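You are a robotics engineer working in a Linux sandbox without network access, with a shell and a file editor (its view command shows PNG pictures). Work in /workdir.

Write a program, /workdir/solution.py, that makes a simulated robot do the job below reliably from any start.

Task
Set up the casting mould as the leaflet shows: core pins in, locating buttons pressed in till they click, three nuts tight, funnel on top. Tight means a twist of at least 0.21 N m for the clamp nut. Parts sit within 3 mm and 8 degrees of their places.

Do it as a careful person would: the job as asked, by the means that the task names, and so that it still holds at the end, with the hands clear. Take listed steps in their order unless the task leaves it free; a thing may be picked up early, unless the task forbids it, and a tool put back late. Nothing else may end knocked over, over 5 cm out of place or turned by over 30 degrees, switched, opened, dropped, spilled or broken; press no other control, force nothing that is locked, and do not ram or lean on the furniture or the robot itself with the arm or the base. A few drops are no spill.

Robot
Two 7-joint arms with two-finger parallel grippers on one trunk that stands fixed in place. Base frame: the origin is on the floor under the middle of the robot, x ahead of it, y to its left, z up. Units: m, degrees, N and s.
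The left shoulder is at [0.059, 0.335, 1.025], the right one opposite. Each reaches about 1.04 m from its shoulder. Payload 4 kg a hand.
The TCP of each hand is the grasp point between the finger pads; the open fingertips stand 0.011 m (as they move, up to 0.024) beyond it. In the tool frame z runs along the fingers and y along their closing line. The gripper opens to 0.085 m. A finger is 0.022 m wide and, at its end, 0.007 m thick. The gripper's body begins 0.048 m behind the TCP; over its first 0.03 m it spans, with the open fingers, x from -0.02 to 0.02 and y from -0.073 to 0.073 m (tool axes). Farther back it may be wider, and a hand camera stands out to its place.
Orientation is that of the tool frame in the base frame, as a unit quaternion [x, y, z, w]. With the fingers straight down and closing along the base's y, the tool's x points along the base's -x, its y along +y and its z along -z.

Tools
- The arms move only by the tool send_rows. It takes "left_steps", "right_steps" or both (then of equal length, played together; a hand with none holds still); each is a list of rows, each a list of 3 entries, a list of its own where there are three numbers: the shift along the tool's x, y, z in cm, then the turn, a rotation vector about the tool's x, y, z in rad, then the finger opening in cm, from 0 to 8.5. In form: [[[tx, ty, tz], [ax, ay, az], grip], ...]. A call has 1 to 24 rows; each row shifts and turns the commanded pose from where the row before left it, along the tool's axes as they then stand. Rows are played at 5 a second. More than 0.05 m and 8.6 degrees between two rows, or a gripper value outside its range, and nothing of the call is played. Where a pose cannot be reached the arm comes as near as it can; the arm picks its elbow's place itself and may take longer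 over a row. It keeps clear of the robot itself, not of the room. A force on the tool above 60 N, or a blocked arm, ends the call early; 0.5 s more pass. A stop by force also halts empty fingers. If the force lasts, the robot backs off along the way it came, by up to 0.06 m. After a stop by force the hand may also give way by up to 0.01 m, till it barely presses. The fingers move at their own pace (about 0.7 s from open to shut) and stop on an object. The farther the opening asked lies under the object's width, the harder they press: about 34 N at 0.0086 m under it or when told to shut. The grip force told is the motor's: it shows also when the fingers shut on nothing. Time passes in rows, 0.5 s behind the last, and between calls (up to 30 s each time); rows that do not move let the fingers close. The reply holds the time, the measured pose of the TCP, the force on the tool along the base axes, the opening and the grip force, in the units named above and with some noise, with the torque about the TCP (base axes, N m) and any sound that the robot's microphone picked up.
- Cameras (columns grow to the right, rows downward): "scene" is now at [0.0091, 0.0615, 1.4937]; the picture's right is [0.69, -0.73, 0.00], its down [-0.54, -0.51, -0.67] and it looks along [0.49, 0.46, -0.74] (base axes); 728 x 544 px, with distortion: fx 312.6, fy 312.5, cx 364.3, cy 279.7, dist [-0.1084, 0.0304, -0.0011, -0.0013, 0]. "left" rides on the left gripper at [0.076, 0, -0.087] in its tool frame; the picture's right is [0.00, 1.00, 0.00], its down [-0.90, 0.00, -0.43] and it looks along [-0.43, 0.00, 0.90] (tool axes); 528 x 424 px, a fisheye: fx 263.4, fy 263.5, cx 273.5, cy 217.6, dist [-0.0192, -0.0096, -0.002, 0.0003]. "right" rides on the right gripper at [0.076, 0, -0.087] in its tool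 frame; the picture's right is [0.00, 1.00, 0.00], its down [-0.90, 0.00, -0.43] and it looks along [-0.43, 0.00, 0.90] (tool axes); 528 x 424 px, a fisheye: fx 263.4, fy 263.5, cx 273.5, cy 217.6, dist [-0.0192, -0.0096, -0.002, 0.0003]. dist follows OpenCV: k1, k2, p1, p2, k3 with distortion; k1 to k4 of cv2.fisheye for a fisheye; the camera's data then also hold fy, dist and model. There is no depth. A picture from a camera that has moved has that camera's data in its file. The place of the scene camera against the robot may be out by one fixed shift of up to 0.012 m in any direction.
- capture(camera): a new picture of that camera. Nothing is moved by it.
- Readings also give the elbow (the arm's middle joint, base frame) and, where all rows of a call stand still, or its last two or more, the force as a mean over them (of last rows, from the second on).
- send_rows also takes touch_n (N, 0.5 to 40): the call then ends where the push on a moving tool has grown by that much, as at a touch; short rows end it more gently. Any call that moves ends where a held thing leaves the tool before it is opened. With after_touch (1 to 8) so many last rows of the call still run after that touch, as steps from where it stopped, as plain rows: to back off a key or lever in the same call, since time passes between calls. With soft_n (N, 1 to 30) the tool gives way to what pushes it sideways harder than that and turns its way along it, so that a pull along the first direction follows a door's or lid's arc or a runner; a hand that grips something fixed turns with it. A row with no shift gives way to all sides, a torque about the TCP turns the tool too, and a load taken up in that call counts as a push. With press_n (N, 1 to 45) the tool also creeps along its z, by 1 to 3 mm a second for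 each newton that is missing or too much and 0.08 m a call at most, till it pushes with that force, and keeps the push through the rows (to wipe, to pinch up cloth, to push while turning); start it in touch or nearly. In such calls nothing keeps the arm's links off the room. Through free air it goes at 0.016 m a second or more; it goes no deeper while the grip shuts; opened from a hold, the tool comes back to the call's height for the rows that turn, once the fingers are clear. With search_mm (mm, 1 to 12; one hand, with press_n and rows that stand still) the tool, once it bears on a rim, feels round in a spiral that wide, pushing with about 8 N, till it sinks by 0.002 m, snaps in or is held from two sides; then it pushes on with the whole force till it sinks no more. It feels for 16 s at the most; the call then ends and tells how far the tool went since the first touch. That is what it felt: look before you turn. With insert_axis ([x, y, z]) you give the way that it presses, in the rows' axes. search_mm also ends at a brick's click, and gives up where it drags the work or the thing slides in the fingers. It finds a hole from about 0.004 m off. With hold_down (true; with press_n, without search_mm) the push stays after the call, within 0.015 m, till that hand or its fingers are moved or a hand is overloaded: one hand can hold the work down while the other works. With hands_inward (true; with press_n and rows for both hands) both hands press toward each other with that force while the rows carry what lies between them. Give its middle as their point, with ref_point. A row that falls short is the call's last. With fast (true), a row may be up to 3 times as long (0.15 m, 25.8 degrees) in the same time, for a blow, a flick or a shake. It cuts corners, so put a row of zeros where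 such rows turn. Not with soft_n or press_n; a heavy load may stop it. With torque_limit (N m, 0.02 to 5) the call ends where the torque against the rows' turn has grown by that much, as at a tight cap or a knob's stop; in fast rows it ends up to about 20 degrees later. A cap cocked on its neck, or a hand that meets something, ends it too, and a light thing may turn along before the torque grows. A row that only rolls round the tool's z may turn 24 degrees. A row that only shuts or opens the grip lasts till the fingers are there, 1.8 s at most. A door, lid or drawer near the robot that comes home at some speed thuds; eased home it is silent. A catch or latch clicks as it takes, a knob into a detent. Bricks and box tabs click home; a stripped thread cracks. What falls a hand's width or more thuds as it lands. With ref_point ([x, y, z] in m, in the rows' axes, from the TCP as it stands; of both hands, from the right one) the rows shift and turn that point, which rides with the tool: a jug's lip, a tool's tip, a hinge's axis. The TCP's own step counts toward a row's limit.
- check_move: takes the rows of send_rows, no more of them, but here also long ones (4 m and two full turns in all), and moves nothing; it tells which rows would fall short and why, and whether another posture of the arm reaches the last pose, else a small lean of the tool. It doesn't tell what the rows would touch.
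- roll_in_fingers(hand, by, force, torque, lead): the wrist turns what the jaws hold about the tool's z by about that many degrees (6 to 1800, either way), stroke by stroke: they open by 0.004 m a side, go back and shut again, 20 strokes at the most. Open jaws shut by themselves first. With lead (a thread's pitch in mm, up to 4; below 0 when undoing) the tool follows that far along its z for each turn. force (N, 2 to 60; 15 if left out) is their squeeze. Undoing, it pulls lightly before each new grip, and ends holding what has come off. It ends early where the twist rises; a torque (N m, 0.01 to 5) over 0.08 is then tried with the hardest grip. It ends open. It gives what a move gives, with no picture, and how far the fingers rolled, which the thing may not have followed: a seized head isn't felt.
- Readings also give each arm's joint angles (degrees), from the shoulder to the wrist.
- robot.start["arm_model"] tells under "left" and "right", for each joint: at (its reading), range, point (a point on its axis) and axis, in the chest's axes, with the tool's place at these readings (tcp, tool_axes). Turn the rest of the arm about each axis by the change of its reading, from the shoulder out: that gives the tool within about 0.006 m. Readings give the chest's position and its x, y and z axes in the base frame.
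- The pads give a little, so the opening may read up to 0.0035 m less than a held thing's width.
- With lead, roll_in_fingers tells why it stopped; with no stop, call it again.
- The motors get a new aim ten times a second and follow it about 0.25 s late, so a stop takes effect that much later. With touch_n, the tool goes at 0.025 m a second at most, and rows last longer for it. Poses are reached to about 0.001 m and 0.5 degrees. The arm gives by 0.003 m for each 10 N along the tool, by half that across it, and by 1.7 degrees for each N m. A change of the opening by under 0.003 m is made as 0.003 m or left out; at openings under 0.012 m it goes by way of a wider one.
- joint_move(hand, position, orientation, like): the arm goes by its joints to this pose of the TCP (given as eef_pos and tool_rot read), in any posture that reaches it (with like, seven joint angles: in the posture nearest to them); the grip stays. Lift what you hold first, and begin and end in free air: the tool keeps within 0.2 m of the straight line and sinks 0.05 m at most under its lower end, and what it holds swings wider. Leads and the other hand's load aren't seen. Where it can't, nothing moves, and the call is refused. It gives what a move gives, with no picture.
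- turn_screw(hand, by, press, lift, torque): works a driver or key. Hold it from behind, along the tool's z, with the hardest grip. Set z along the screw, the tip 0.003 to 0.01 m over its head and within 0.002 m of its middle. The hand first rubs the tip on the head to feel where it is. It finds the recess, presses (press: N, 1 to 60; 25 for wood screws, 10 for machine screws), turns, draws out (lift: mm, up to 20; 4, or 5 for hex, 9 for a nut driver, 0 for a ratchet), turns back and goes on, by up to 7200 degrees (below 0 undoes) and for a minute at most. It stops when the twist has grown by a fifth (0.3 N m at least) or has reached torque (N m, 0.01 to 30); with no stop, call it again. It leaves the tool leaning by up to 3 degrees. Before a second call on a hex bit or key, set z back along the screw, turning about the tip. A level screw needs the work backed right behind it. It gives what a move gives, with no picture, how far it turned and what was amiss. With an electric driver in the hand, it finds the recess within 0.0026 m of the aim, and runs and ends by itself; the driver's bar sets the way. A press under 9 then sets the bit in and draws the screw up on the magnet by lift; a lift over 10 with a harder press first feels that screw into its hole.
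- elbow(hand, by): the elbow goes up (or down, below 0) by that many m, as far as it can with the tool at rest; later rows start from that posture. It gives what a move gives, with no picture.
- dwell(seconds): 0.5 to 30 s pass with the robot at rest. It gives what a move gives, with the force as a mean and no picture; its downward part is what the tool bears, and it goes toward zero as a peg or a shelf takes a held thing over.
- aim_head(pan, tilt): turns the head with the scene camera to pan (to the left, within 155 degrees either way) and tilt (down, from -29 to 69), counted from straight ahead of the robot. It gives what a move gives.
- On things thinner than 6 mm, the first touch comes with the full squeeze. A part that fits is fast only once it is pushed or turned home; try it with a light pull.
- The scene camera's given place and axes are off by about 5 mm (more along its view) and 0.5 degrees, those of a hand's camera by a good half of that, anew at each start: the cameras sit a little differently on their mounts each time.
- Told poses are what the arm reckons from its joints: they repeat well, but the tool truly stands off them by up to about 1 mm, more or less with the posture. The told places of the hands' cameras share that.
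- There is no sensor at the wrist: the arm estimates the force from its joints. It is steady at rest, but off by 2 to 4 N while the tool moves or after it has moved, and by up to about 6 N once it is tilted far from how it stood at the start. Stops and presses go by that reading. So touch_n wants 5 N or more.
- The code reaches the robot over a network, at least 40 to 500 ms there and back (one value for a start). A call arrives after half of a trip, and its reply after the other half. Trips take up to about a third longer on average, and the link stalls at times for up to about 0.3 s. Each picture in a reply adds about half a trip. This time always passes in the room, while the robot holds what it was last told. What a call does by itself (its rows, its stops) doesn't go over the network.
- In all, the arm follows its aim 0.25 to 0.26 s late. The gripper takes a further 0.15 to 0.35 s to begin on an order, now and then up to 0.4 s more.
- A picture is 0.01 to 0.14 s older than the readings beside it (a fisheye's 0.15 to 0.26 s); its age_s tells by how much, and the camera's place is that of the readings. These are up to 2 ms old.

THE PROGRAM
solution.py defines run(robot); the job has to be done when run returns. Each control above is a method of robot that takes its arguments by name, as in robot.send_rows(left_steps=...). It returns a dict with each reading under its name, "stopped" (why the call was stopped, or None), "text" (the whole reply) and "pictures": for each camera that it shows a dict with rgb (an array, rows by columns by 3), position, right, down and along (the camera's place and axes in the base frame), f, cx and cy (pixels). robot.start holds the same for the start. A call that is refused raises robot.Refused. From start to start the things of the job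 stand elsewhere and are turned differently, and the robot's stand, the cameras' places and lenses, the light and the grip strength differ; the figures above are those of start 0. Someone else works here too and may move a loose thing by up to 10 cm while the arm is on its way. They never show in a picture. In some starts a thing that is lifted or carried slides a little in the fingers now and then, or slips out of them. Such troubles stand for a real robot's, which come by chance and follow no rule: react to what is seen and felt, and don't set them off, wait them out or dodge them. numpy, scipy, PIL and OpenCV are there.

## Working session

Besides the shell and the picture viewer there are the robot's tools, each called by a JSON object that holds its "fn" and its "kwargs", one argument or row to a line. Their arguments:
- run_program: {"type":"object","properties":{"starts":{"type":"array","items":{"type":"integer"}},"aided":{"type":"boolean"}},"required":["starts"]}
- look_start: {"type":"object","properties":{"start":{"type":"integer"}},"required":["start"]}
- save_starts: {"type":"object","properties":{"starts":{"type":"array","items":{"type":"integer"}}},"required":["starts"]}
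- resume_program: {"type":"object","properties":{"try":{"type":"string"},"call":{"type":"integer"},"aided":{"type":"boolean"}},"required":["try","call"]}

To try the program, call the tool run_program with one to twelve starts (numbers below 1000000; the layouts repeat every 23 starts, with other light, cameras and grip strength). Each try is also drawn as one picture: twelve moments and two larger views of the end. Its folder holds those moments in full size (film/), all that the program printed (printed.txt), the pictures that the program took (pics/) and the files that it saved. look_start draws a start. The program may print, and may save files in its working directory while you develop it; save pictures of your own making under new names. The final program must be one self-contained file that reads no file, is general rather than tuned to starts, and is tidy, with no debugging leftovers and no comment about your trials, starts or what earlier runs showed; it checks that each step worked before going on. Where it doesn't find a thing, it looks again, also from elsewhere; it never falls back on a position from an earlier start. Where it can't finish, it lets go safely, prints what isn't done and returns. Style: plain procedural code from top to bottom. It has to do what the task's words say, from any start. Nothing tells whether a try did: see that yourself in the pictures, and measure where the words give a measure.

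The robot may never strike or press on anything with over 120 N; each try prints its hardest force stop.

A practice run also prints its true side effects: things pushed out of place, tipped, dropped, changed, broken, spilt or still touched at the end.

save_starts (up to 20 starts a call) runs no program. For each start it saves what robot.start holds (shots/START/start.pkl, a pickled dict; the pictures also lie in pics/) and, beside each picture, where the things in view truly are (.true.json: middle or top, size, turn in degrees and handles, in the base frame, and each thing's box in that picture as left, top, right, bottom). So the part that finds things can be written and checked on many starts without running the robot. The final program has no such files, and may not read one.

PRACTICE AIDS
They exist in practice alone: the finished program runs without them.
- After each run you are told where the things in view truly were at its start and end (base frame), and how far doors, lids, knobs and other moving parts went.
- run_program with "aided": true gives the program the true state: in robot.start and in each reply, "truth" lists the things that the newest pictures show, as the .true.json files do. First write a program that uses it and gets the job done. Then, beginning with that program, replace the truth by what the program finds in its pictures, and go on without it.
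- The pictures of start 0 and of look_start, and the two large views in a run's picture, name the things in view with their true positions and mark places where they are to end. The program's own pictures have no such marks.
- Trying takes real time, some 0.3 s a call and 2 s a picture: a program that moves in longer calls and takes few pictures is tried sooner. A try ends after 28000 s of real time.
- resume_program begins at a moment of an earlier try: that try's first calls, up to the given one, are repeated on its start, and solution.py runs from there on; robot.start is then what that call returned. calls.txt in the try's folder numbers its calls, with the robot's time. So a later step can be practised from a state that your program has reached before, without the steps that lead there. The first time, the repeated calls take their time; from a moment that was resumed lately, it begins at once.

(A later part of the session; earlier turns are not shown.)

{"fn": "run_program", "kwargs": {
  "starts": [84,85,86,87,88,89,90,91],
  "aided": false
}}

```text
start 84: the program ran to its end; ended at 2112 s after 885 calls; force stops 0; side effects: none; picture: runs/060_start84/film.png
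truly, at the start (base frame, m): mould table middle [0.604, -0.136, 0.907], turned -133.0 degrees; lower mould half middle [0.668, 0.053, 0.878], turned -115.0 degrees; core pin middle [0.693, -0.244, 0.882], turned -20.0 degrees; core pin middle [0.401, -0.099, 0.882], turned 71.0 degrees; core pin middle [0.511, -0.196, 0.882], turned 138.0 degrees; upper mould half middle [0.801, -0.065, 0.878], turned -150.0 degrees; clamp plate middle [0.832, 0.186, 0.874], turned 3.0 degrees; pouring funnel middle [0.635, -0.293, 0.893], turned -136.0 degrees; locating button middle [0.493, -0.032, 0.888], turned -3.0 degrees; locating button middle [0.504, 0.017, 0.877], turned -75.0 degrees; locating button middle [0.742, -0.198, 0.877], turned -165.0 degrees; clamp nut middle [0.756, -0.376, 0.877], turned -23.0 degrees; clamp nut middle [0.736, -0.436, 0.877], turned -132.0 degrees; clamp nut middle [0.696, -0.351, 0.877], turned -140.0 degrees
truly, at the end (base frame, m): mould table middle [0.604, -0.136, 0.907], turned -133.0 degrees; lower mould half middle [0.604, -0.136, 0.892], turned -134.0 degrees; core pin middle [0.578, -0.111, 0.903], turned -156.0 degrees; core pin middle [0.595, -0.17, 0.903], turned 129.0 degrees; core pin middle [0.638, -0.125, 0.903], turned 1.0 degrees; upper mould half middle [0.604, -0.136, 0.908], turned 107.0 degrees; clamp plate middle [0.591, -0.14, 0.92], turned 107.0 degrees; pouring funnel middle [0.604, -0.136, 0.933], turned 134.0 degrees; locating button middle [0.632, -0.163, 0.903], turned -121.0 degrees; locating button middle [0.613, -0.098, 0.903], turned 165.0 degrees; clamp nut middle [0.65, -0.18, 0.931], turned 2.0 degrees; clamp nut middle [0.543, -0.154, 0.931], turned 87.0 degrees; clamp nut middle [0.619, -0.074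, 0.931], turned 148.0 degrees; fan setting middle [0.305, -0.517, 0.807], turned -135.0 degrees
truly, parts that move: top drawer slides from 0 (shut) to 445 (open) mm: 0 at the start, 0 to 0 on the way, 0 at the end; second drawer slides from 0 (shut) to 445 (open) mm: 0 at the start, 0 to 0 on the way, 0 at the end
A nut is tight at 0.44 N m.
A nut is tight at 0.48 N m.
A nut is tight at 0.46 N m.
The mould is set up.

start 85: the program ran to its end; ended at 2128 s after 951 calls; force stops 0; side effects: none; picture: runs/060_start85/film.png
truly, at the start (base frame, m): mould table middle [0.619, -0.138, 0.907], turned -135.0 degrees; lower mould half middle [0.668, 0.053, 0.878], turned -115.0 degrees; core pin middle [0.473, -0.017, 0.882], turned -150.0 degrees; core pin middle [0.492, 0.023, 0.882], turned 58.0 degrees; core pin middle [0.437, -0.038, 0.882], turned 119.0 degrees; upper mould half middle [0.801, -0.065, 0.878], turned -150.0 degrees; clamp plate middle [0.792, 0.199, 0.874], turned -42.0 degrees; pouring funnel middle [0.414, -0.11, 0.893], turned 68.0 degrees; locating button middle [0.461, -0.163, 0.877], turned 41.0 degrees; locating button middle [0.531, -0.228, 0.877], turned 118.0 degrees; locating button middle [0.615, -0.313, 0.877], turned 109.0 degrees; clamp nut middle [0.711, -0.299, 0.877], turned -20.0 degrees; clamp nut middle [0.724, -0.199, 0.877], turned -132.0 degrees; clamp nut middle [0.666, -0.336, 0.877], turned -49.0 degrees
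truly, at the end (base frame, m): mould table middle [0.619, -0.138, 0.907], turned -135.0 degrees; lower mould half middle [0.619, -0.137, 0.892], turned 105.0 degrees; core pin middle [0.594, -0.113, 0.903], turned -60.0 degrees; core pin middle [0.653, -0.128, 0.903], turned 179.0 degrees; core pin middle [0.61, -0.172, 0.903], turned 119.0 degrees; upper mould half middle [0.619, -0.138, 0.908], turned -135.0 degrees; clamp plate middle [0.607, -0.141, 0.92], turned 105.0 degrees; pouring funnel middle [0.619, -0.137, 0.933], turned -64.0 degrees; locating button middle [0.647, -0.165, 0.903], turned -10.0 degrees; locating button middle [0.629, -0.1, 0.903], turned 136.0 degrees; locating button middle [0.582, -0.148, 0.903], turned -145.0 degrees; clamp nut middle [0.636, -0.076, 0.931], turned 58.0 degrees; clamp nut middle [0.557, -0.154, 0.931], turned -133.0 degrees; clamp nut middle [0.664, -0.183, 0.931], turned -14.0 degrees; fan setting middle [0.305, -0.517, 0.807], turned -135.0 degrees
truly, parts that move: top drawer slides from 0 (shut) to 445 (open) mm: 0 at the start, 0 to 0 on the way, 0 at the end; second drawer slides from 0 (shut) to 445 (open) mm: 0 at the start, 0 to 0 on the way, 0 at the end
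A nut is tight at 0.45 N m.
nut 2: the nut slipped out of the fingers
A nut is tight at 0.50 N m.
A nut is tight at 0.46 N m.
The mould is set up.

start 86: the program ran to its end; ended at 1825 s after 777 calls; force stops 0; side effects: none; picture: runs/060_start86/film.png
truly, at the start (base frame, m): mould table middle [0.39, -0.535, 0.907], turned 180.0 degrees; lower mould half middle [0.56, -0.435, 0.878], turned -160.0 degrees; core pin middle [0.26, -0.45, 0.882], turned -154.0 degrees; core pin middle [0.695, -0.48, 0.882], turned 5.0 degrees; core pin middle [0.281, -0.374, 0.882], turned -91.0 degrees; upper mould half middle [0.592, -0.613, 0.878], turned 165.0 degrees; clamp plate middle [0.712, -0.403, 0.874], turned -178.0 degrees; pouring funnel middle [0.253, -0.563, 0.893], turned -156.0 degrees; locating button middle [0.328, -0.331, 0.877], turned 88.0 degrees; locating button middle [0.241, -0.498, 0.877], turned -152.0 degrees; locating button middle [0.28, -0.486, 0.877], turned -91.0 degrees; clamp nut middle [0.279, -0.804, 0.877], turned -141.0 degrees; clamp nut middle [0.332, -0.658, 0.877], turned 18.0 degrees; clamp nut middle [0.344, -0.804, 0.877], turned -76.0 degrees
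truly, at the end (base frame, m): mould table middle [0.39, -0.535, 0.907], turned 180.0 degrees; lower mould half middle [0.39, -0.535, 0.892], turned -60.0 degrees; core pin middle [0.39, -0.499, 0.903], turned 101.0 degrees; core pin middle [0.358, -0.554, 0.903], turned 35.0 degrees; core pin middle [0.42, -0.553, 0.903], turned 119.0 degrees; upper mould half middle [0.389, -0.536, 0.908], turned 180.0 degrees; clamp plate middle [0.389, -0.549, 0.92], turned 179.0 degrees; pouring funnel middle [0.389, -0.535, 0.933], turned -66.0 degrees; locating button middle [0.39, -0.574, 0.903], turned 165.0 degrees; locating button middle [0.423, -0.516, 0.903], turned -122.0 degrees; locating button middle [0.356, -0.516, 0.903], turned 67.0 degrees; clamp nut middle [0.389, -0.599, 0.931], turned -84.0 degrees; clamp nut middle [0.445, -0.504, 0.931], turned -64.0 degrees; clamp nut middle [0.334, -0.503, 0.931], turned 82.0 degrees; leaflet middle [0.6, -0.801, 1.003], turned 180.0 degrees
truly, parts that move: top drawer slides from 0 (shut) to 445 (open) mm: 0 at the start, 0 to 0 on the way, 0 at the end; second drawer slides from 0 (shut) to 445 (open) mm: 0 at the start, 0 to 0 on the way, 0 at the end
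A nut is tight at 0.43 N m.
A nut is tight at 0.45 N m.
A nut is tight at 0.47 N m.
The mould is set up.

start 87: the program ran to its end; ended at 2029 s after 827 calls; force stops 0; side effects: none; picture: runs/060_start87/film.png
truly, at the start (base frame, m): mould table middle [0.619, -0.138, 0.907], turned -135.0 degrees; lower mould half middle [0.668, 0.053, 0.878], turned -115.0 degrees; core pin middle [0.524, -0.001, 0.888], turned -135.0 degrees; core pin middle [0.48, -0.128, 0.882], turned -135.0 degrees; core pin middle [0.72, -0.188, 0.882], turned 18.0 degrees; upper mould half middle [0.801, -0.066, 0.878], turned -150.0 degrees; clamp plate middle [0.905, 0.111, 0.874], turned 18.0 degrees; pouring funnel middle [0.541, -0.257, 0.893], turned -83.0 degrees; locating button middle [0.428, -0.14, 0.877], turned 101.0 degrees; locating button middle [0.478, -0.183, 0.877], turned 174.0 degrees; locating button middle [0.397, -0.106, 0.877], turned -23.0 degrees; clamp nut middle [0.686, -0.232, 0.877], turned -28.0 degrees; clamp nut middle [0.723, -0.307, 0.877], turned 87.0 degrees; clamp nut middle [0.731, -0.405, 0.877], turned 42.0 degrees
truly, at the end (base frame, m): mould table middle [0.619, -0.138, 0.907], turned -135.0 degrees; lower mould half middle [0.619, -0.138, 0.892], turned 105.0 degrees; core pin middle [0.609, -0.172, 0.903], turned -76.0 degrees; core pin middle [0.593, -0.112, 0.903], turned -150.0 degrees; core pin middle [0.653, -0.129, 0.903], turned -42.0 degrees; upper mould half middle [0.619, -0.138, 0.908], turned 105.0 degrees; clamp plate middle [0.606, -0.141, 0.92], turned 105.0 degrees; pouring funnel middle [0.62, -0.137, 0.933], turned 127.0 degrees; locating button middle [0.646, -0.165, 0.903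], turned -9.0 degrees; locating button middle [0.581, -0.148, 0.903], turned 56.0 degrees; clamp nut middle [0.557, -0.154, 0.931], turned 8.0 degrees; clamp nut middle [0.635, -0.076, 0.931], turned -103.0 degrees; clamp nut middle [0.664, -0.184, 0.931], turned 58.0 degrees; fan setting middle [0.305, -0.517, 0.807], turned -135.0 degrees
truly, parts that move: top drawer slides from 0 (shut) to 445 (open) mm: 0 at the start, 0 to 0 on the way, 0 at the end; second drawer slides from 0 (shut) to 445 (open) mm: 0 at the start, 0 to 0 on the way, 0 at the end
A nut is tight at 0.47 N m.
A nut is tight at 0.59 N m.
A nut is tight at 0.45 N m.
The mould is set up.

start 88: the program ran to its end; ended at 3223 s after 1468 calls; force stops 0; side effects: none; picture: runs/060_start88/film.png
truly, at the start (base frame, m): mould table middle [0.615, -0.145, 0.907], turned -134.0 degrees; lower mould half middle [0.668, 0.053, 0.878], turned -115.0 degrees; core pin middle [0.497, -0.222, 0.882], turned -167.0 degrees; core pin middle [0.475, -0.172, 0.882], turned 81.0 degrees; core pin middle [0.455, -0.127, 0.882], turned 9.0 degrees; upper mould half middle [0.801, -0.065, 0.878], turned -150.0 degrees; clamp plate middle [0.758, 0.186, 0.874], turned -131.0 degrees; pouring funnel middle [0.752, -0.371, 0.893], turned 64.0 degrees; locating button middle [0.421, -0.067, 0.877], turned 125.0 degrees; locating button middle [0.465, -0.005, 0.877], turned 107.0 degrees; clamp nut middle [0.685, -0.252, 0.877], turned -171.0 degrees; clamp nut middle [0.582, -0.306, 0.877], turned 76.0 degrees; clamp nut middle [0.673, -0.321, 0.877], turned 63.0 degrees; fan setting middle [0.305, -0.517, 0.807], turned -135.0 degrees
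truly, at the end (base frame, m): mould table middle [0.615, -0.144, 0.907], turned -135.0 degrees; lower mould half middle [0.615, -0.145, 0.892], turned -135.0 degrees; core pin middle [0.649, -0.135, 0.903], turned -150.0 degrees; core pin middle [0.605, -0.179, 0.903], turned -25.0 degrees; core pin middle [0.59, -0.119, 0.903], turned -156.0 degrees; upper mould half middle [0.615, -0.144, 0.908], turned 106.0 degrees; clamp plate middle [0.603, -0.147, 0.92], turned 105.0 degrees; pouring funnel middle [0.615, -0.144, 0.933], turned 110.0 degrees; locating button middle [0.626, -0.107, 0.903], turned -117.0 degrees; locating button middle [0.578, -0.155, 0.903], turned 67.0 degrees; clamp nut middle [0.66, -0.19, 0.931], turned 138.0 degrees; clamp nut middle [0.632, -0.082, 0.931], turned 59.0 degrees; clamp nut middle [0.553, -0.161, 0.931], turned 112.0 degrees; fan setting middle [0.305, -0.517, 0.807], turned -135.0 degrees
truly, parts that move: top drawer slides from 0 (shut) to 445 (open) mm: 0 at the start, 0 to 0 on the way, 0 at the end; second drawer slides from 0 (shut) to 445 (open) mm: 0 at the start, 0 to 0 on the way, 0 at the end
plate 1: the plate does not go down the studs
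A nut is tight at 0.38 N m.
A nut is tight at 0.36 N m.
A nut is tight at 0.34 N m.
The mould is set up.

start 89: the program ran to its end; ended at 2151 s after 902 calls; force stops 0; side effects: none; picture: runs/060_start89/film.png
truly, at the start (base frame, m): mould table middle [0.619, -0.138, 0.907], turned -135.0 degrees; lower mould half middle [0.668, 0.053, 0.878], turned -115.0 degrees; core pin middle [0.512, 0.019, 0.882], turned -101.0 degrees; core pin middle [0.426, -0.111, 0.882], turned 17.0 degrees; core pin middle [0.46, -0.064, 0.888], turned -135.0 degrees; upper mould half middle [0.801, -0.065, 0.878], turned -150.0 degrees; clamp plate middle [0.787, 0.186, 0.874], turned 133.0 degrees; pouring funnel middle [0.629, -0.307, 0.893], turned -141.0 degrees; locating button middle [0.409, -0.062, 0.877], turned -177.0 degrees; locating button middle [0.47, -0.16, 0.877], turned -15.0 degrees; clamp nut middle [0.737, -0.414, 0.877], turned -45.0 degrees; clamp nut middle [0.721, -0.297, 0.877], turned -71.0 degrees; clamp nut middle [0.691, -0.375, 0.877], turned -136.0 degrees
truly, at the end (base frame, m): mould table middle [0.619, -0.138, 0.907], turned -135.0 degrees; lower mould half middle [0.619, -0.138, 0.892], turned 104.0 degrees; core pin middle [0.594, -0.113, 0.903], turned -11.0 degrees; core pin middle [0.653, -0.129, 0.903], turned -133.0 degrees; core pin middle [0.609, -0.172, 0.903], turned -135.0 degrees; upper mould half middle [0.618, -0.138, 0.908], turned -135.0 degrees; clamp plate middle [0.606, -0.141, 0.92], turned 105.0 degrees; pouring funnel middle [0.618, -0.137, 0.933], turned 33.0 degrees; locating button middle [0.646, -0.166, 0.903], turned 162.0 degrees; clamp nut middle [0.557, -0.154, 0.931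], turned -113.0 degrees; clamp nut middle [0.664, -0.183, 0.931], turned -45.0 degrees; clamp nut middle [0.635, -0.076, 0.931], turned 156.0 degrees; fan setting middle [0.305, -0.517, 0.807], turned -135.0 degrees
truly, parts that move: top drawer slides from 0 (shut) to 445 (open) mm: 0 at the start, 0 to 0 on the way, 0 at the end; second drawer slides from 0 (shut) to 445 (open) mm: 0 at the start, 0 to 0 on the way, 0 at the end
A nut is tight at 0.43 N m.
A nut is tight at 0.53 N m.
A nut is tight at 0.53 N m.
The mould is set up.

start 90: the program ran to its end; ended at 2117 s after 874 calls; force stops 0; side effects: none; picture: runs/060_start90/film.png
truly, at the start (base frame, m): mould table middle [0.619, -0.138, 0.907], turned -135.0 degrees; lower mould half middle [0.668, 0.053, 0.878], turned -115.0 degrees; core pin middle [0.475, -0.152, 0.882], turned -48.0 degrees; core pin middle [0.394, -0.088, 0.882], turned 78.0 degrees; core pin middle [0.54, -0.232, 0.882], turned -158.0 degrees; upper mould half middle [0.801, -0.066, 0.878], turned -150.0 degrees; clamp plate middle [0.8, 0.18, 0.874], turned -136.0 degrees; pouring funnel middle [0.632, -0.308, 0.893], turned -135.0 degrees; locating button middle [0.521, -0.201, 0.877], turned 79.0 degrees; locating button middle [0.563, -0.265, 0.877], turned -149.0 degrees; clamp nut middle [0.702, -0.233, 0.877], turned -145.0 degrees; clamp nut middle [0.72, -0.299, 0.877], turned 11.0 degrees; clamp nut middle [0.778, -0.359, 0.877], turned -3.0 degrees
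truly, at the end (base frame, m): mould table middle [0.619, -0.138, 0.907], turned -135.0 degrees; lower mould half middle [0.619, -0.138, 0.892], turned 105.0 degrees; core pin middle [0.609, -0.172, 0.903], turned 0.0 degrees; core pin middle [0.593, -0.112, 0.903], turned 137.0 degrees; core pin middle [0.653, -0.128, 0.903], turned 156.0 degrees; upper mould half middle [0.618, -0.138, 0.908], turned -135.0 degrees; clamp plate middle [0.628, -0.147, 0.92], turned -136.0 degrees; pouring funnel middle [0.618, -0.138, 0.933], turned -105.0 degrees; locating button middle [0.647, -0.165, 0.903], turned -81.0 degrees; clamp nut middle [0.664, -0.183, 0.931], turned 176.0 degrees; clamp nut middle [0.635, -0.076, 0.931], turned -15.0 degrees; clamp nut middle [0.557, -0.154, 0.931], turned -32.0 degrees; fan setting middle [0.305, -0.517, 0.807], turned -135.0 degrees
truly, parts that move: top drawer slides from 0 (shut) to 445 (open) mm: 0 at the start, 0 to 0 on the way, 0 at the end; second drawer slides from 0 (shut) to 445 (open) mm: 0 at the start, 0 to 0 on the way, 0 at the end
pin 1: the pin is no longer where it was
A nut is tight at 0.53 N m.
A nut is tight at 0.52 N m.
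A nut is tight at 0.43 N m.
The mould is set up.

start 91: the program ran to its end; ended at 2213 s after 866 calls; force stops 0; side effects: none; picture: runs/060_start91/film.png
truly, at the start (base frame, m): mould table middle [0.535, 0.39, 0.907], turned -90.0 degrees; lower mould half middle [0.435, 0.56, 0.878], turned -70.0 degrees; core pin middle [0.343, 0.421, 0.882], turned -126.0 degrees; core pin middle [0.516, 0.279, 0.882], turned 46.0 degrees; core pin middle [0.388, 0.25, 0.882], turned 68.0 degrees; upper mould half middle [0.613, 0.57, 0.878], turned -105.0 degrees; clamp plate middle [0.433, 0.73, 0.874], turned -87.0 degrees; pouring funnel middle [0.653, 0.341, 0.893], turned -84.0 degrees; locating button middle [0.346, 0.723, 0.877], turned -92.0 degrees; locating button middle [0.428, 0.288, 0.877], turned -37.0 degrees; locating button middle [0.619, 0.255, 0.877], turned 167.0 degrees; clamp nut middle [0.73, 0.304, 0.877], turned 48.0 degrees; clamp nut middle [0.818, 0.334, 0.877], turned -10.0 degrees; clamp nut middle [0.801, 0.248, 0.877], turned -68.0 degrees; fan setting middle [0.581, -0.1, 0.807], turned -90.0 degrees
truly, at the end (base frame, m): mould table middle [0.535, 0.39, 0.907], turned -90.0 degrees; lower mould half middle [0.535, 0.39, 0.892], turned 30.0 degrees; core pin middle [0.552, 0.359, 0.903], turned 98.0 degrees; core pin middle [0.553, 0.42, 0.903], turned 91.0 degrees; upper mould half middle [0.535, 0.39, 0.908], turned -90.0 degrees; clamp plate middle [0.529, 0.403, 0.92], turned 30.0 degrees; pouring funnel middle [0.535, 0.39, 0.933], turned -52.0 degrees; clamp nut middle [0.503, 0.335, 0.931], turned -53.0 degrees; clamp nut middle [0.599, 0.39, 0.931], turned 38.0 degrees; clamp nut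 middle [0.503, 0.446, 0.931], turned -22.0 degrees
truly, parts that move: top drawer slides from 0 (shut) to 445 (open) mm: 0 at the start, 0 to 0 on the way, 0 at the end; second drawer slides from 0 (shut) to 445 (open) mm: 0 at the start, 0 to 0 on the way, 0 at the end
plate 1: the plate does not go down the studs
nut 1: the nut slipped out of the fingers
A nut is tight at 0.58 N m.
A nut is tight at 0.46 N m.
A nut is tight at 0.45 N m.
The mould is set up.
```

```bash
cd /workdir && ls && cmp solution.py v/final1.py && echo same && wc -l solution.py && ls -d tries/* 2>/dev/null | tail -12
```

```text
dev.py
devtail.py
e1.py
e10.py
e11.py
e12.py
e13.py
e14.py
e15.py
e16.py
e17.py
e18.py
e19.py
e2.py
e20.py
e21.py
e22.py
e23.py
e24.py
e25.py
e26.py
e3.py
e4.py
e5.py
e6.py
e7.py
e8.py
e9.py
ed.py
fin.py
geo.py
kin.py
lg.sh
mk.sh
mont.py
off.py
off2.py
p_.py
pics
rs.sh
runs
shots
solution.py
src
st.py
start0
t_a.py
t_b.py
t_bb.py
t_c.py
t_cal.py
t_d.py
t_dr.py
t_e.py
t_f.py
t_find.py
t_fit.py
t_g.py
t_h.py
t_i.py
t_ik.py
t_j.py
t_k.py
t_l.py
t_m.py
t_n.py
t_o.py
t_o2.py
t_p.py
t_plan.py
t_q.py
t_r.py
t_s.py
t_t.py
t_u.py
t_v.py
t_w.py
t_way.py
t_x.py
t_y.py
t_z.py
tab.py
v
same
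2207 solution.py
```

```bash
cd /workdir && ls runs | tail -12 && ls runs/$(ls runs | tail -1)
```

```text
056_start81
057_start81
058_start81
059_start81
060_start84
060_start85
060_start86
060_start87
060_start88
060_start89
060_start90
060_start91
calls.txt
film
film.png
pics
printed.txt
solution.py
```

View /workdir/runs/060_start91/film.png

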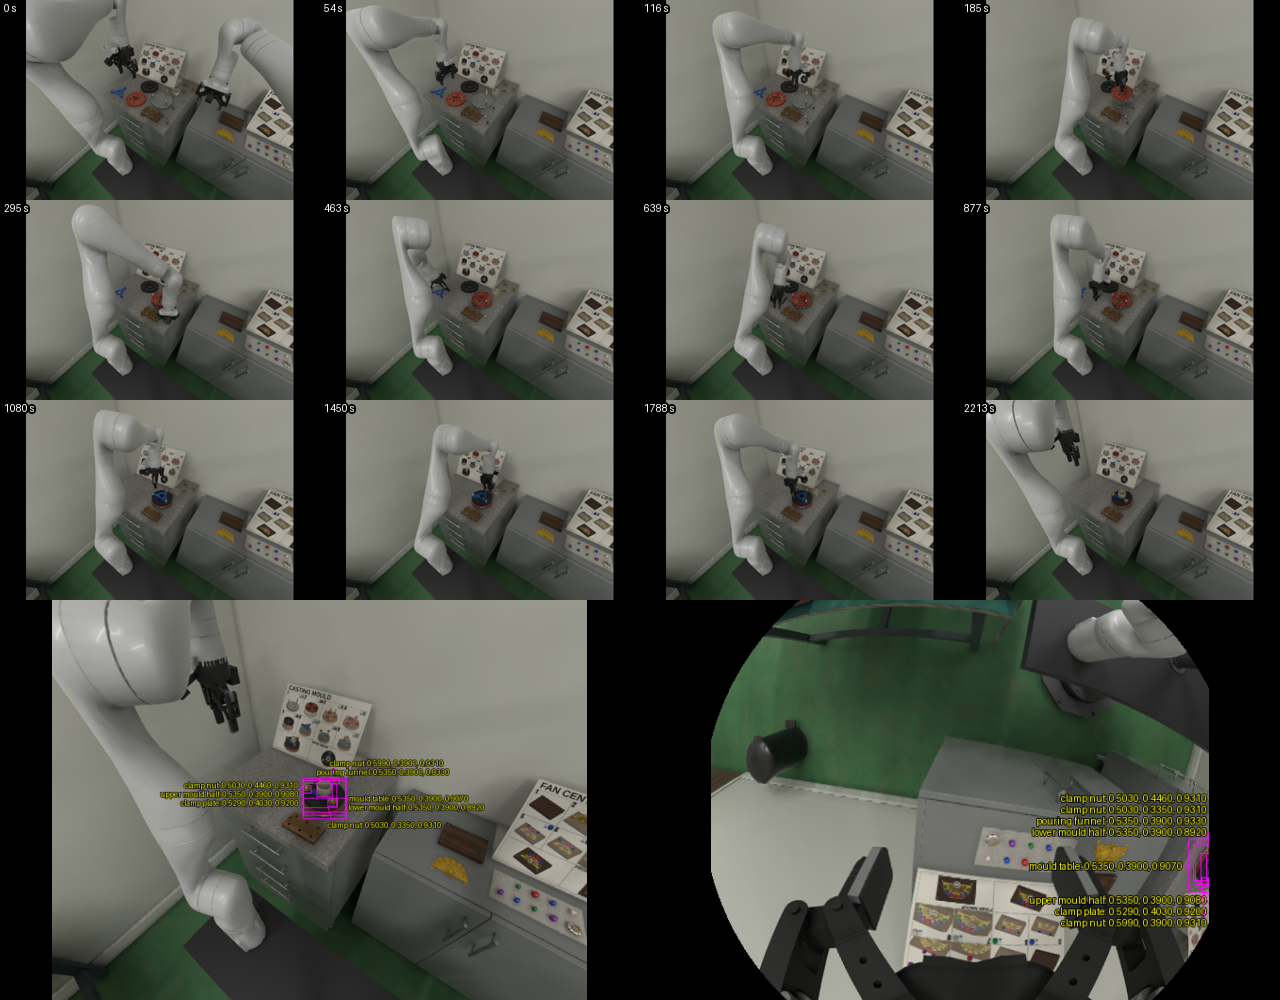

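```bash
cd /workdir && for s in 84 85 86 87 88 89 90 91; do echo "== $s"; cat runs/060_start$s/printed.txt; done
```

```text
== 84
A nut is tight at 0.44 N m.
A nut is tight at 0.48 N m.
A nut is tight at 0.46 N m.
The mould is set up.
== 85
A nut is tight at 0.45 N m.
nut 2: the nut slipped out of the fingers
A nut is tight at 0.50 N m.
A nut is tight at 0.46 N m.
The mould is set up.
== 86
A nut is tight at 0.43 N m.
A nut is tight at 0.45 N m.
A nut is tight at 0.47 N m.
The mould is set up.
== 87
A nut is tight at 0.47 N m.
A nut is tight at 0.59 N m.
A nut is tight at 0.45 N m.
The mould is set up.
== 88
plate 1: the plate does not go down the studs
A nut is tight at 0.38 N m.
A nut is tight at 0.36 N m.
A nut is tight at 0.34 N m.
The mould is set up.
== 89
A nut is tight at 0.43 N m.
A nut is tight at 0.53 N m.
A nut is tight at 0.53 N m.
The mould is set up.
== 90
pin 1: the pin is no longer where it was
A nut is tight at 0.53 N m.
A nut is tight at 0.52 N m.
A nut is tight at 0.43 N m.
The mould is set up.
== 91
plate 1: the plate does not go down the studs
nut 1: the nut slipped out of the fingers
A nut is tight at 0.58 N m.
A nut is tight at 0.46 N m.
A nut is tight at 0.45 N m.
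The mould is set up.
```

{"fn": "run_program", "kwargs": {
  "starts": [92,93,94,95,96,97]
}}

```text
start 92: the program ran to its end; ended at 1912 s after 839 calls; force stops 0; side effects: none; picture: runs/061_start92/film.png
truly, at the start (base frame, m): mould table middle [0.535, 0.39, 0.907], turned -90.0 degrees; lower mould half middle [0.435, 0.56, 0.878], turned -70.0 degrees; core pin middle [0.491, 0.682, 0.882], turned 27.0 degrees; core pin middle [0.343, 0.394, 0.882], turned 158.0 degrees; core pin middle [0.567, 0.273, 0.882], turned -144.0 degrees; upper mould half middle [0.613, 0.57, 0.878], turned -105.0 degrees; clamp plate middle [0.402, 0.736, 0.874], turned -86.0 degrees; pouring funnel middle [0.687, 0.324, 0.893], turned -88.0 degrees; locating button middle [0.442, 0.337, 0.877], turned -152.0 degrees; locating button middle [0.356, 0.28, 0.877], turned -23.0 degrees; locating button middle [0.626, 0.235, 0.877], turned 142.0 degrees; clamp nut middle [0.774, 0.33, 0.877], turned -98.0 degrees; clamp nut middle [0.762, 0.266, 0.877], turned -150.0 degrees; clamp nut middle [0.475, 0.272, 0.877], turned -137.0 degrees; fan setting middle [0.581, -0.1, 0.807], turned -90.0 degrees
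truly, at the end (base frame, m): mould table middle [0.535, 0.39, 0.907], turned -90.0 degrees; lower mould half middle [0.535, 0.39, 0.892], turned -90.0 degrees; core pin middle [0.553, 0.421, 0.903], turned 147.0 degrees; core pin middle [0.499, 0.39, 0.903], turned -173.0 degrees; upper mould half middle [0.535, 0.391, 0.908], turned 150.0 degrees; clamp plate middle [0.528, 0.402, 0.92], turned 30.0 degrees; pouring funnel middle [0.534, 0.39, 0.933], turned 167.0 degrees; clamp nut middle [0.503, 0.335, 0.931], turned -121.0 degrees; clamp nut middle [0.503, 0.446, 0.931], turned 137.0 degrees; clamp nut middle [0.599, 0.39, 0.931], turned -46.0 degrees
truly, parts that move: top drawer slides from 0 (shut) to 445 (open) mm: 0 at the start, 0 to 0 on the way, 0 at the end; second drawer slides from 0 (shut) to 445 (open) mm: 0 at the start, 0 to 0 on the way, 0 at the end
A nut is tight at 0.46 N m.
A nut is tight at 0.48 N m.
A nut is tight at 0.44 N m.
The mould is set up.

start 93: the program ran to its end; ended at 2656 s after 1408 calls; force stops 0; side effects: none; picture: runs/061_start93/film.png
truly, at the start (base frame, m): mould table middle [0.39, -0.535, 0.907], turned 180.0 degrees; lower mould half middle [0.56, -0.435, 0.878], turned -160.0 degrees; core pin middle [0.759, -0.408, 0.882], turned 125.0 degrees; core pin middle [0.273, -0.516, 0.882], turned 97.0 degrees; core pin middle [0.247, -0.388, 0.882], turned -159.0 degrees; upper mould half middle [0.57, -0.613, 0.878], turned 165.0 degrees; clamp plate middle [0.778, -0.555, 0.874], turned -119.0 degrees; pouring funnel middle [0.304, -0.694, 0.893], turned -89.0 degrees; locating button middle [0.692, -0.435, 0.877], turned -77.0 degrees; locating button middle [0.242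, -0.444, 0.877], turned -144.0 degrees; locating button middle [0.281, -0.45, 0.877], turned -90.0 degrees; clamp nut middle [0.42, -0.653, 0.877], turned -180.0 degrees; clamp nut middle [0.289, -0.408, 0.877], turned 178.0 degrees; clamp nut middle [0.343, -0.839, 0.877], turned 74.0 degrees; top drawer middle [0.53, -0.543, 0.738], slid to 0.0 (shut 0.0, open 0.445); leaflet middle [0.6, -0.801, 1.003], turned 180.0 degrees
truly, at the end (base frame, m): mould table middle [0.39, -0.535, 0.907], turned 179.0 degrees; lower mould half middle [0.389, -0.535, 0.892], turned 59.0 degrees; core pin middle [0.357, -0.553, 0.903], turned -172.0 degrees; core pin middle [0.42, -0.553, 0.903], turned 94.0 degrees; upper mould half middle [0.389, -0.535, 0.908], turned 59.0 degrees; clamp plate middle [0.39, -0.549, 0.92], turned 179.0 degrees; pouring funnel middle [0.39, -0.535, 0.933], turned 127.0 degrees; locating button middle [0.356, -0.515, 0.903], turned 135.0 degrees; locating button middle [0.389, -0.574, 0.903], turned 155.0 degrees; clamp nut middle [0.389, -0.599, 0.931], turned -20.0 degrees; clamp nut middle [0.445, -0.504, 0.931], turned -53.0 degrees; clamp nut middle [0.335, -0.503, 0.931], turned -97.0 degrees; leaflet middle [0.6, -0.801, 1.003], turned 180.0 degrees
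truly, parts that move: top drawer slides from 0 (shut) to 445 (open) mm: 0 at the start, 0 to 0 on the way, 0 at the end; second drawer slides from 0 (shut) to 445 (open) mm: 0 at the start, 0 to 0 on the way, 0 at the end
button 2: the button slipped out of the fingers
A nut is tight at 0.30 N m.
A nut is tight at 0.35 N m.
A nut is tight at 0.36 N m.
The mould is set up.

start 94: the program ran to its end; ended at 2293 s after 1041 calls; force stops 0; side effects: none; picture: runs/061_start94/film.png
truly, at the start (base frame, m): mould table middle [0.619, -0.138, 0.907], turned -135.0 degrees; lower mould half middle [0.668, 0.053, 0.878], turned -115.0 degrees; core pin middle [0.89, 0.077, 0.882], turned -139.0 degrees; core pin middle [0.458, -0.138, 0.882], turned -109.0 degrees; core pin middle [0.428, -0.122, 0.882], turned 105.0 degrees; upper mould half middle [0.801, -0.066, 0.878], turned -150.0 degrees; clamp plate middle [0.776, 0.193, 0.874], turned -137.0 degrees; pouring funnel middle [0.725, -0.366, 0.893], turned -35.0 degrees; locating button middle [0.512, -0.199, 0.877], turned 21.0 degrees; locating button middle [0.398, -0.102, 0.877], turned 96.0 degrees; locating button middle [0.49, -0.094, 0.888], turned -135.0 degrees; clamp nut middle [0.438, -0.043, 0.877], turned -55.0 degrees; clamp nut middle [0.599, -0.283, 0.877], turned -67.0 degrees; clamp nut middle [0.707, -0.273, 0.877], turned -55.0 degrees
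truly, at the end (base frame, m): mould table middle [0.619, -0.138, 0.907], turned -136.0 degrees; lower mould half middle [0.619, -0.139, 0.892], turned 104.0 degrees; core pin middle [0.653, -0.129, 0.903], turned -143.0 degrees; core pin middle [0.608, -0.173, 0.903], turned 159.0 degrees; core pin middle [0.593, -0.112, 0.903], turned -171.0 degrees; upper mould half middle [0.618, -0.138, 0.908], turned -135.0 degrees; clamp plate middle [0.623, -0.125, 0.92], turned -16.0 degrees; pouring funnel middle [0.618, -0.139, 0.933], turned 66.0 degrees; locating button middle [0.581, -0.148, 0.903], turned -39.0 degrees; locating button middle [0.646, -0.167, 0.903], turned -77.0 degrees; clamp nut middle [0.557, -0.154, 0.931], turned 137.0 degrees; clamp nut middle [0.663, -0.184, 0.931], turned -47.0 degrees; clamp nut middle [0.636, -0.076, 0.931], turned -63.0 degrees; fan setting middle [0.305, -0.517, 0.807], turned -135.0 degrees
truly, parts that move: top drawer slides from 0 (shut) to 445 (open) mm: 0 at the start, 0 to 0 on the way, 0 at the end; second drawer slides from 0 (shut) to 445 (open) mm: 0 at the start, 0 to 0 on the way, 0 at the end
plate 1: the plate is no longer where it was
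A nut is tight at 0.47 N m.
A nut is tight at 0.52 N m.
A nut is tight at 0.47 N m.
The mould is set up.

start 95: the program ran to its end; ended at 2039 s after 876 calls; force stops 0; side effects: none; picture: runs/061_start95/film.png
truly, at the start (base frame, m): mould table middle [0.619, -0.138, 0.907], turned -135.0 degrees; lower mould half middle [0.668, 0.053, 0.878], turned -115.0 degrees; core pin middle [0.421, -0.1, 0.882], turned -109.0 degrees; core pin middle [0.534, -0.24, 0.882], turned 147.0 degrees; core pin middle [0.459, -0.142, 0.882], turned -40.0 degrees; upper mould half middle [0.801, -0.065, 0.878], turned -150.0 degrees; clamp plate middle [0.844, 0.147, 0.874], turned -32.0 degrees; pouring funnel middle [0.626, -0.295, 0.893], turned -136.0 degrees; locating button middle [0.524, -0.199, 0.877], turned 41.0 degrees; locating button middle [0.577, -0.252, 0.877], turned -119.0 degrees; locating button middle [0.486, -0.173, 0.877], turned 83.0 degrees; clamp nut middle [0.692, -0.267, 0.877], turned -99.0 degrees; clamp nut middle [0.715, -0.354, 0.877], turned -141.0 degrees; clamp nut middle [0.781, -0.41, 0.877], turned 64.0 degrees; fan setting middle [0.305, -0.517, 0.807], turned -135.0 degrees
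truly, at the end (base frame, m): mould table middle [0.619, -0.138, 0.907], turned -135.0 degrees; lower mould half middle [0.619, -0.137, 0.892], turned 105.0 degrees; core pin middle [0.609, -0.172, 0.903], turned 160.0 degrees; core pin middle [0.593, -0.111, 0.903], turned 88.0 degrees; core pin middle [0.653, -0.127, 0.903], turned -129.0 degrees; upper mould half middle [0.619, -0.137, 0.908], turned 105.0 degrees; clamp plate middle [0.607, -0.141, 0.92], turned 105.0 degrees; pouring funnel middle [0.62, -0.138, 0.933], turned 74.0 degrees; locating button middle [0.581, -0.147, 0.903], turned -46.0 degrees; locating button middle [0.646, -0.165, 0.903], turned 2.0 degrees; clamp nut middle [0.636, -0.076, 0.931], turned 70.0 degrees; clamp nut middle [0.664, -0.183, 0.931], turned -117.0 degrees; clamp nut middle [0.557, -0.154, 0.931], turned -104.0 degrees; fan setting middle [0.305, -0.517, 0.807], turned -135.0 degrees
truly, parts that move: top drawer slides from 0 (shut) to 445 (open) mm: 0 at the start, 0 to 0 on the way, 0 at the end; second drawer slides from 0 (shut) to 445 (open) mm: 0 at the start, 0 to 0 on the way, 0 at the end
A nut is tight at 0.42 N m.
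A nut is tight at 0.47 N m.
A nut is tight at 0.45 N m.
The mould is set up.

start 96: the program ran to its end; ended at 2131 s after 1005 calls; force stops 0; side effects: none; picture: runs/061_start96/film.png
truly, at the start (base frame, m): mould table middle [0.619, -0.138, 0.907], turned -135.0 degrees; lower mould half middle [0.668, 0.053, 0.878], turned -115.0 degrees; core pin middle [0.64, -0.271, 0.882], turned -69.0 degrees; core pin middle [0.413, -0.114, 0.882], turned 20.0 degrees; core pin middle [0.428, -0.063, 0.882], turned -179.0 degrees; upper mould half middle [0.801, -0.066, 0.878], turned -150.0 degrees; clamp plate middle [0.855, 0.159, 0.874], turned -104.0 degrees; pouring funnel middle [0.716, -0.355, 0.893], turned 18.0 degrees; locating button middle [0.529, -0.214, 0.877], turned -61.0 degrees; locating button middle [0.458, -0.166, 0.877], turned -154.0 degrees; locating button middle [0.688, -0.267, 0.877], turned -131.0 degrees; clamp nut middle [0.617, -0.312, 0.877], turned -42.0 degrees; clamp nut middle [0.722, -0.205, 0.877], turned -121.0 degrees; clamp nut middle [0.566, -0.25, 0.877], turned 117.0 degrees
truly, at the end (base frame, m): mould table middle [0.619, -0.138, 0.907], turned -136.0 degrees; lower mould half middle [0.618, -0.138, 0.892], turned 104.0 degrees; core pin middle [0.652, -0.129, 0.903], turned -61.0 degrees; core pin middle [0.593, -0.111, 0.903], turned -1.0 degrees; core pin middle [0.608, -0.172, 0.903], turned 150.0 degrees; upper mould half middle [0.619, -0.138, 0.908], turned 104.0 degrees; clamp plate middle [0.606, -0.14, 0.92], turned 105.0 degrees; pouring funnel middle [0.618, -0.138, 0.933], turned -130.0 degrees; locating button middle [0.645, -0.166, 0.903], turned -22.0 degrees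; locating button middle [0.58, -0.147, 0.903], turned 56.0 degrees; locating button middle [0.629, -0.1, 0.903], turned -45.0 degrees; clamp nut middle [0.557, -0.154, 0.931], turned 85.0 degrees; clamp nut middle [0.664, -0.184, 0.931], turned 136.0 degrees; clamp nut middle [0.636, -0.076, 0.931], turned 143.0 degrees; fan setting middle [0.305, -0.517, 0.807], turned -135.0 degrees
truly, parts that move: top drawer slides from 0 (shut) to 445 (open) mm: 0 at the start, 0 to 0 on the way, 0 at the end; second drawer slides from 0 (shut) to 445 (open) mm: 0 at the start, 0 to 0 on the way, 0 at the end
A nut is tight at 0.37 N m.
A nut is tight at 0.47 N m.
A nut is tight at 0.43 N m.
The mould is set up.

start 97: the program ran to its end; ended at 2010 s after 900 calls; force stops 0; side effects: none; picture: runs/061_start97/film.png
truly, at the start (base frame, m): mould table middle [0.619, -0.138, 0.907], turned -135.0 degrees; lower mould half middle [0.668, 0.053, 0.878], turned -115.0 degrees; core pin middle [0.424, -0.093, 0.882], turned -6.0 degrees; core pin middle [0.502, 0.01, 0.882], turned -127.0 degrees; core pin middle [0.443, -0.144, 0.882], turned 121.0 degrees; upper mould half middle [0.801, -0.066, 0.878], turned -150.0 degrees; clamp plate middle [0.782, 0.2, 0.874], turned -140.0 degrees; pouring funnel middle [0.663, -0.303, 0.893], turned 127.0 degrees; locating button middle [0.565, -0.059, 0.877], turned 65.0 degrees; locating button middle [0.493, -0.163, 0.877], turned 11.0 degrees; locating button middle [0.4, -0.124, 0.877], turned -61.0 degrees; clamp nut middle [0.57, -0.254, 0.877], turned -167.0 degrees; clamp nut middle [0.739, -0.354, 0.877], turned -170.0 degrees; clamp nut middle [0.694, -0.389, 0.877], turned 22.0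 degrees
truly, at the end (base frame, m): mould table middle [0.619, -0.138, 0.907], turned -135.0 degrees; lower mould half middle [0.619, -0.137, 0.892], turned 105.0 degrees; core pin middle [0.593, -0.112, 0.903], turned -170.0 degrees; core pin middle [0.609, -0.172, 0.903], turned -95.0 degrees; core pin middle [0.653, -0.128, 0.903], turned 30.0 degrees; upper mould half middle [0.619, -0.137, 0.908], turned 105.0 degrees; clamp plate middle [0.606, -0.141, 0.92], turned 105.0 degrees; pouring funnel middle [0.619, -0.138, 0.933], turned -83.0 degrees; locating button middle [0.646, -0.165, 0.903], turned -85.0 degrees; locating button middle [0.581, -0.147, 0.903], turned 158.0 degrees; clamp nut middle [0.664, -0.183, 0.931], turned -150.0 degrees; clamp nut middle [0.636, -0.076, 0.931], turned -155.0 degrees; clamp nut middle [0.557, -0.154, 0.931], turned 111.0 degrees; fan setting middle [0.305, -0.517, 0.807], turned -135.0 degrees
truly, parts that move: top drawer slides from 0 (shut) to 445 (open) mm: 0 at the start, 0 to 0 on the way, 0 at the end; second drawer slides from 0 (shut) to 445 (open) mm: 0 at the start, 0 to 0 on the way, 0 at the end
plate 1: the plate does not go down the studs
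A nut is tight at 0.45 N m.
A nut is tight at 0.44 N m.
A nut is tight at 0.45 N m.
The mould is set up.
```

```bash
cd /workdir && ls runs/061_start94/film runs/061_start94/pics | head -40; ls runs/061_start94/pics | tail -8; sed -n 1,80p solution.py
```

```text
runs/061_start94/film:
00_0s.png
01_62s.png
02_98s.png
03_206s.png
04_324s.png
05_503s.png
06_712s.png
07_978s.png
08_1239s.png
09_1538s.png
10_1871s.png
11_2293s.png

runs/061_start94/pics:
000_left.json
000_left.png
000_right.json
000_right.png
000_scene.json
000_scene.png
006_scene.json
006_scene.png
009_left.json
009_left.png
013_left.json
013_left.png
022_left.json
022_left.png
026_left.json
026_left.png
038_right.json
038_right.png
043_right.json
043_right.png
052_right.json
052_right.png
055_right.json
055_right.png
060_right.json
959_right.json
959_right.png
976_right.json
976_right.png
982_right.json
982_right.png
997_right.json
997_right.png
"""Sets up the casting mould in the leaflet's order.

Lengths are in m and angles in degrees. A hand pose is [x, y, z, yaw, tilt]: the hand camera looks along
yaw, the fingers lean that way by tilt, and they always close along a level line.
"""
from contextlib import suppress
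from functools import lru_cache
from itertools import combinations, islice, product
from types import SimpleNamespace as Record

import cv2
import numpy as np
from scipy.spatial.transform import Rotation

HANDS = ("left", "right")
UP = np.array([0.0, 0.0, 1.0])
WIDE = 0.085
STEPS = {"lower": 1, "pin": 3, "button": 3, "upper": 1, "plate": 1, "nut": 3, "funnel": 1}

W = Record()  # the robot, its latest readings and all that is known of the bench


class Trouble(Exception):
    """A step did not work; the caller looks again and retries."""


FAULTS = (Trouble, ValueError, IndexError, cv2.error)  # the last three come from fitting to a picture that shows too little


# ---------------------------------------------------------------- geometry

def wrap(angle, period=360.0):
    return (angle + period / 2) % period - period / 2


def heading(angle):
    a = np.radians(angle)
    return np.stack([np.cos(a), np.sin(a), np.zeros_like(a)], -1)


def bearing(v):
    return np.degrees(np.arctan2(v[1], v[0]))


def gap(a, b):
    return float(np.hypot(a[0] - b[0], a[1] - b[1]))


def unit(v):
    return v / (np.linalg.norm(v, axis=-1, keepdims=True) + 1e-12)


def turn_z(angle):
    c, s = np.cos(np.radians(angle)), np.sin(np.radians(angle))
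    return np.array([[c, -s, 0], [s, c, 0], [0, 0, 1]])


def turn_y(angle):
    c, s = np.cos(np.radians(angle)), np.sin(np.radians(angle))
    return np.array([[c, 0, s], [0, 1, 0], [-s, 0, c]])


def turn_by(rotvec):
    return cv2.Rodrigues(np.array(rotvec, float))[0]


def tool_axes(pose):
    return turn_z(pose[3]) @ turn_y(180 - pose[4])


def yaw_and_tilt(axes):
    yaw = bearing(axes[:, 1]) - 90
    return yaw, np.degrees(np.arctan2(axes[:, 2] @ heading(yaw), -axes[2, 2]))


def shifted(pose, by):
    return np.r_[pose[:3] + by, pose[3:]]


def rolled(pose, by):
```

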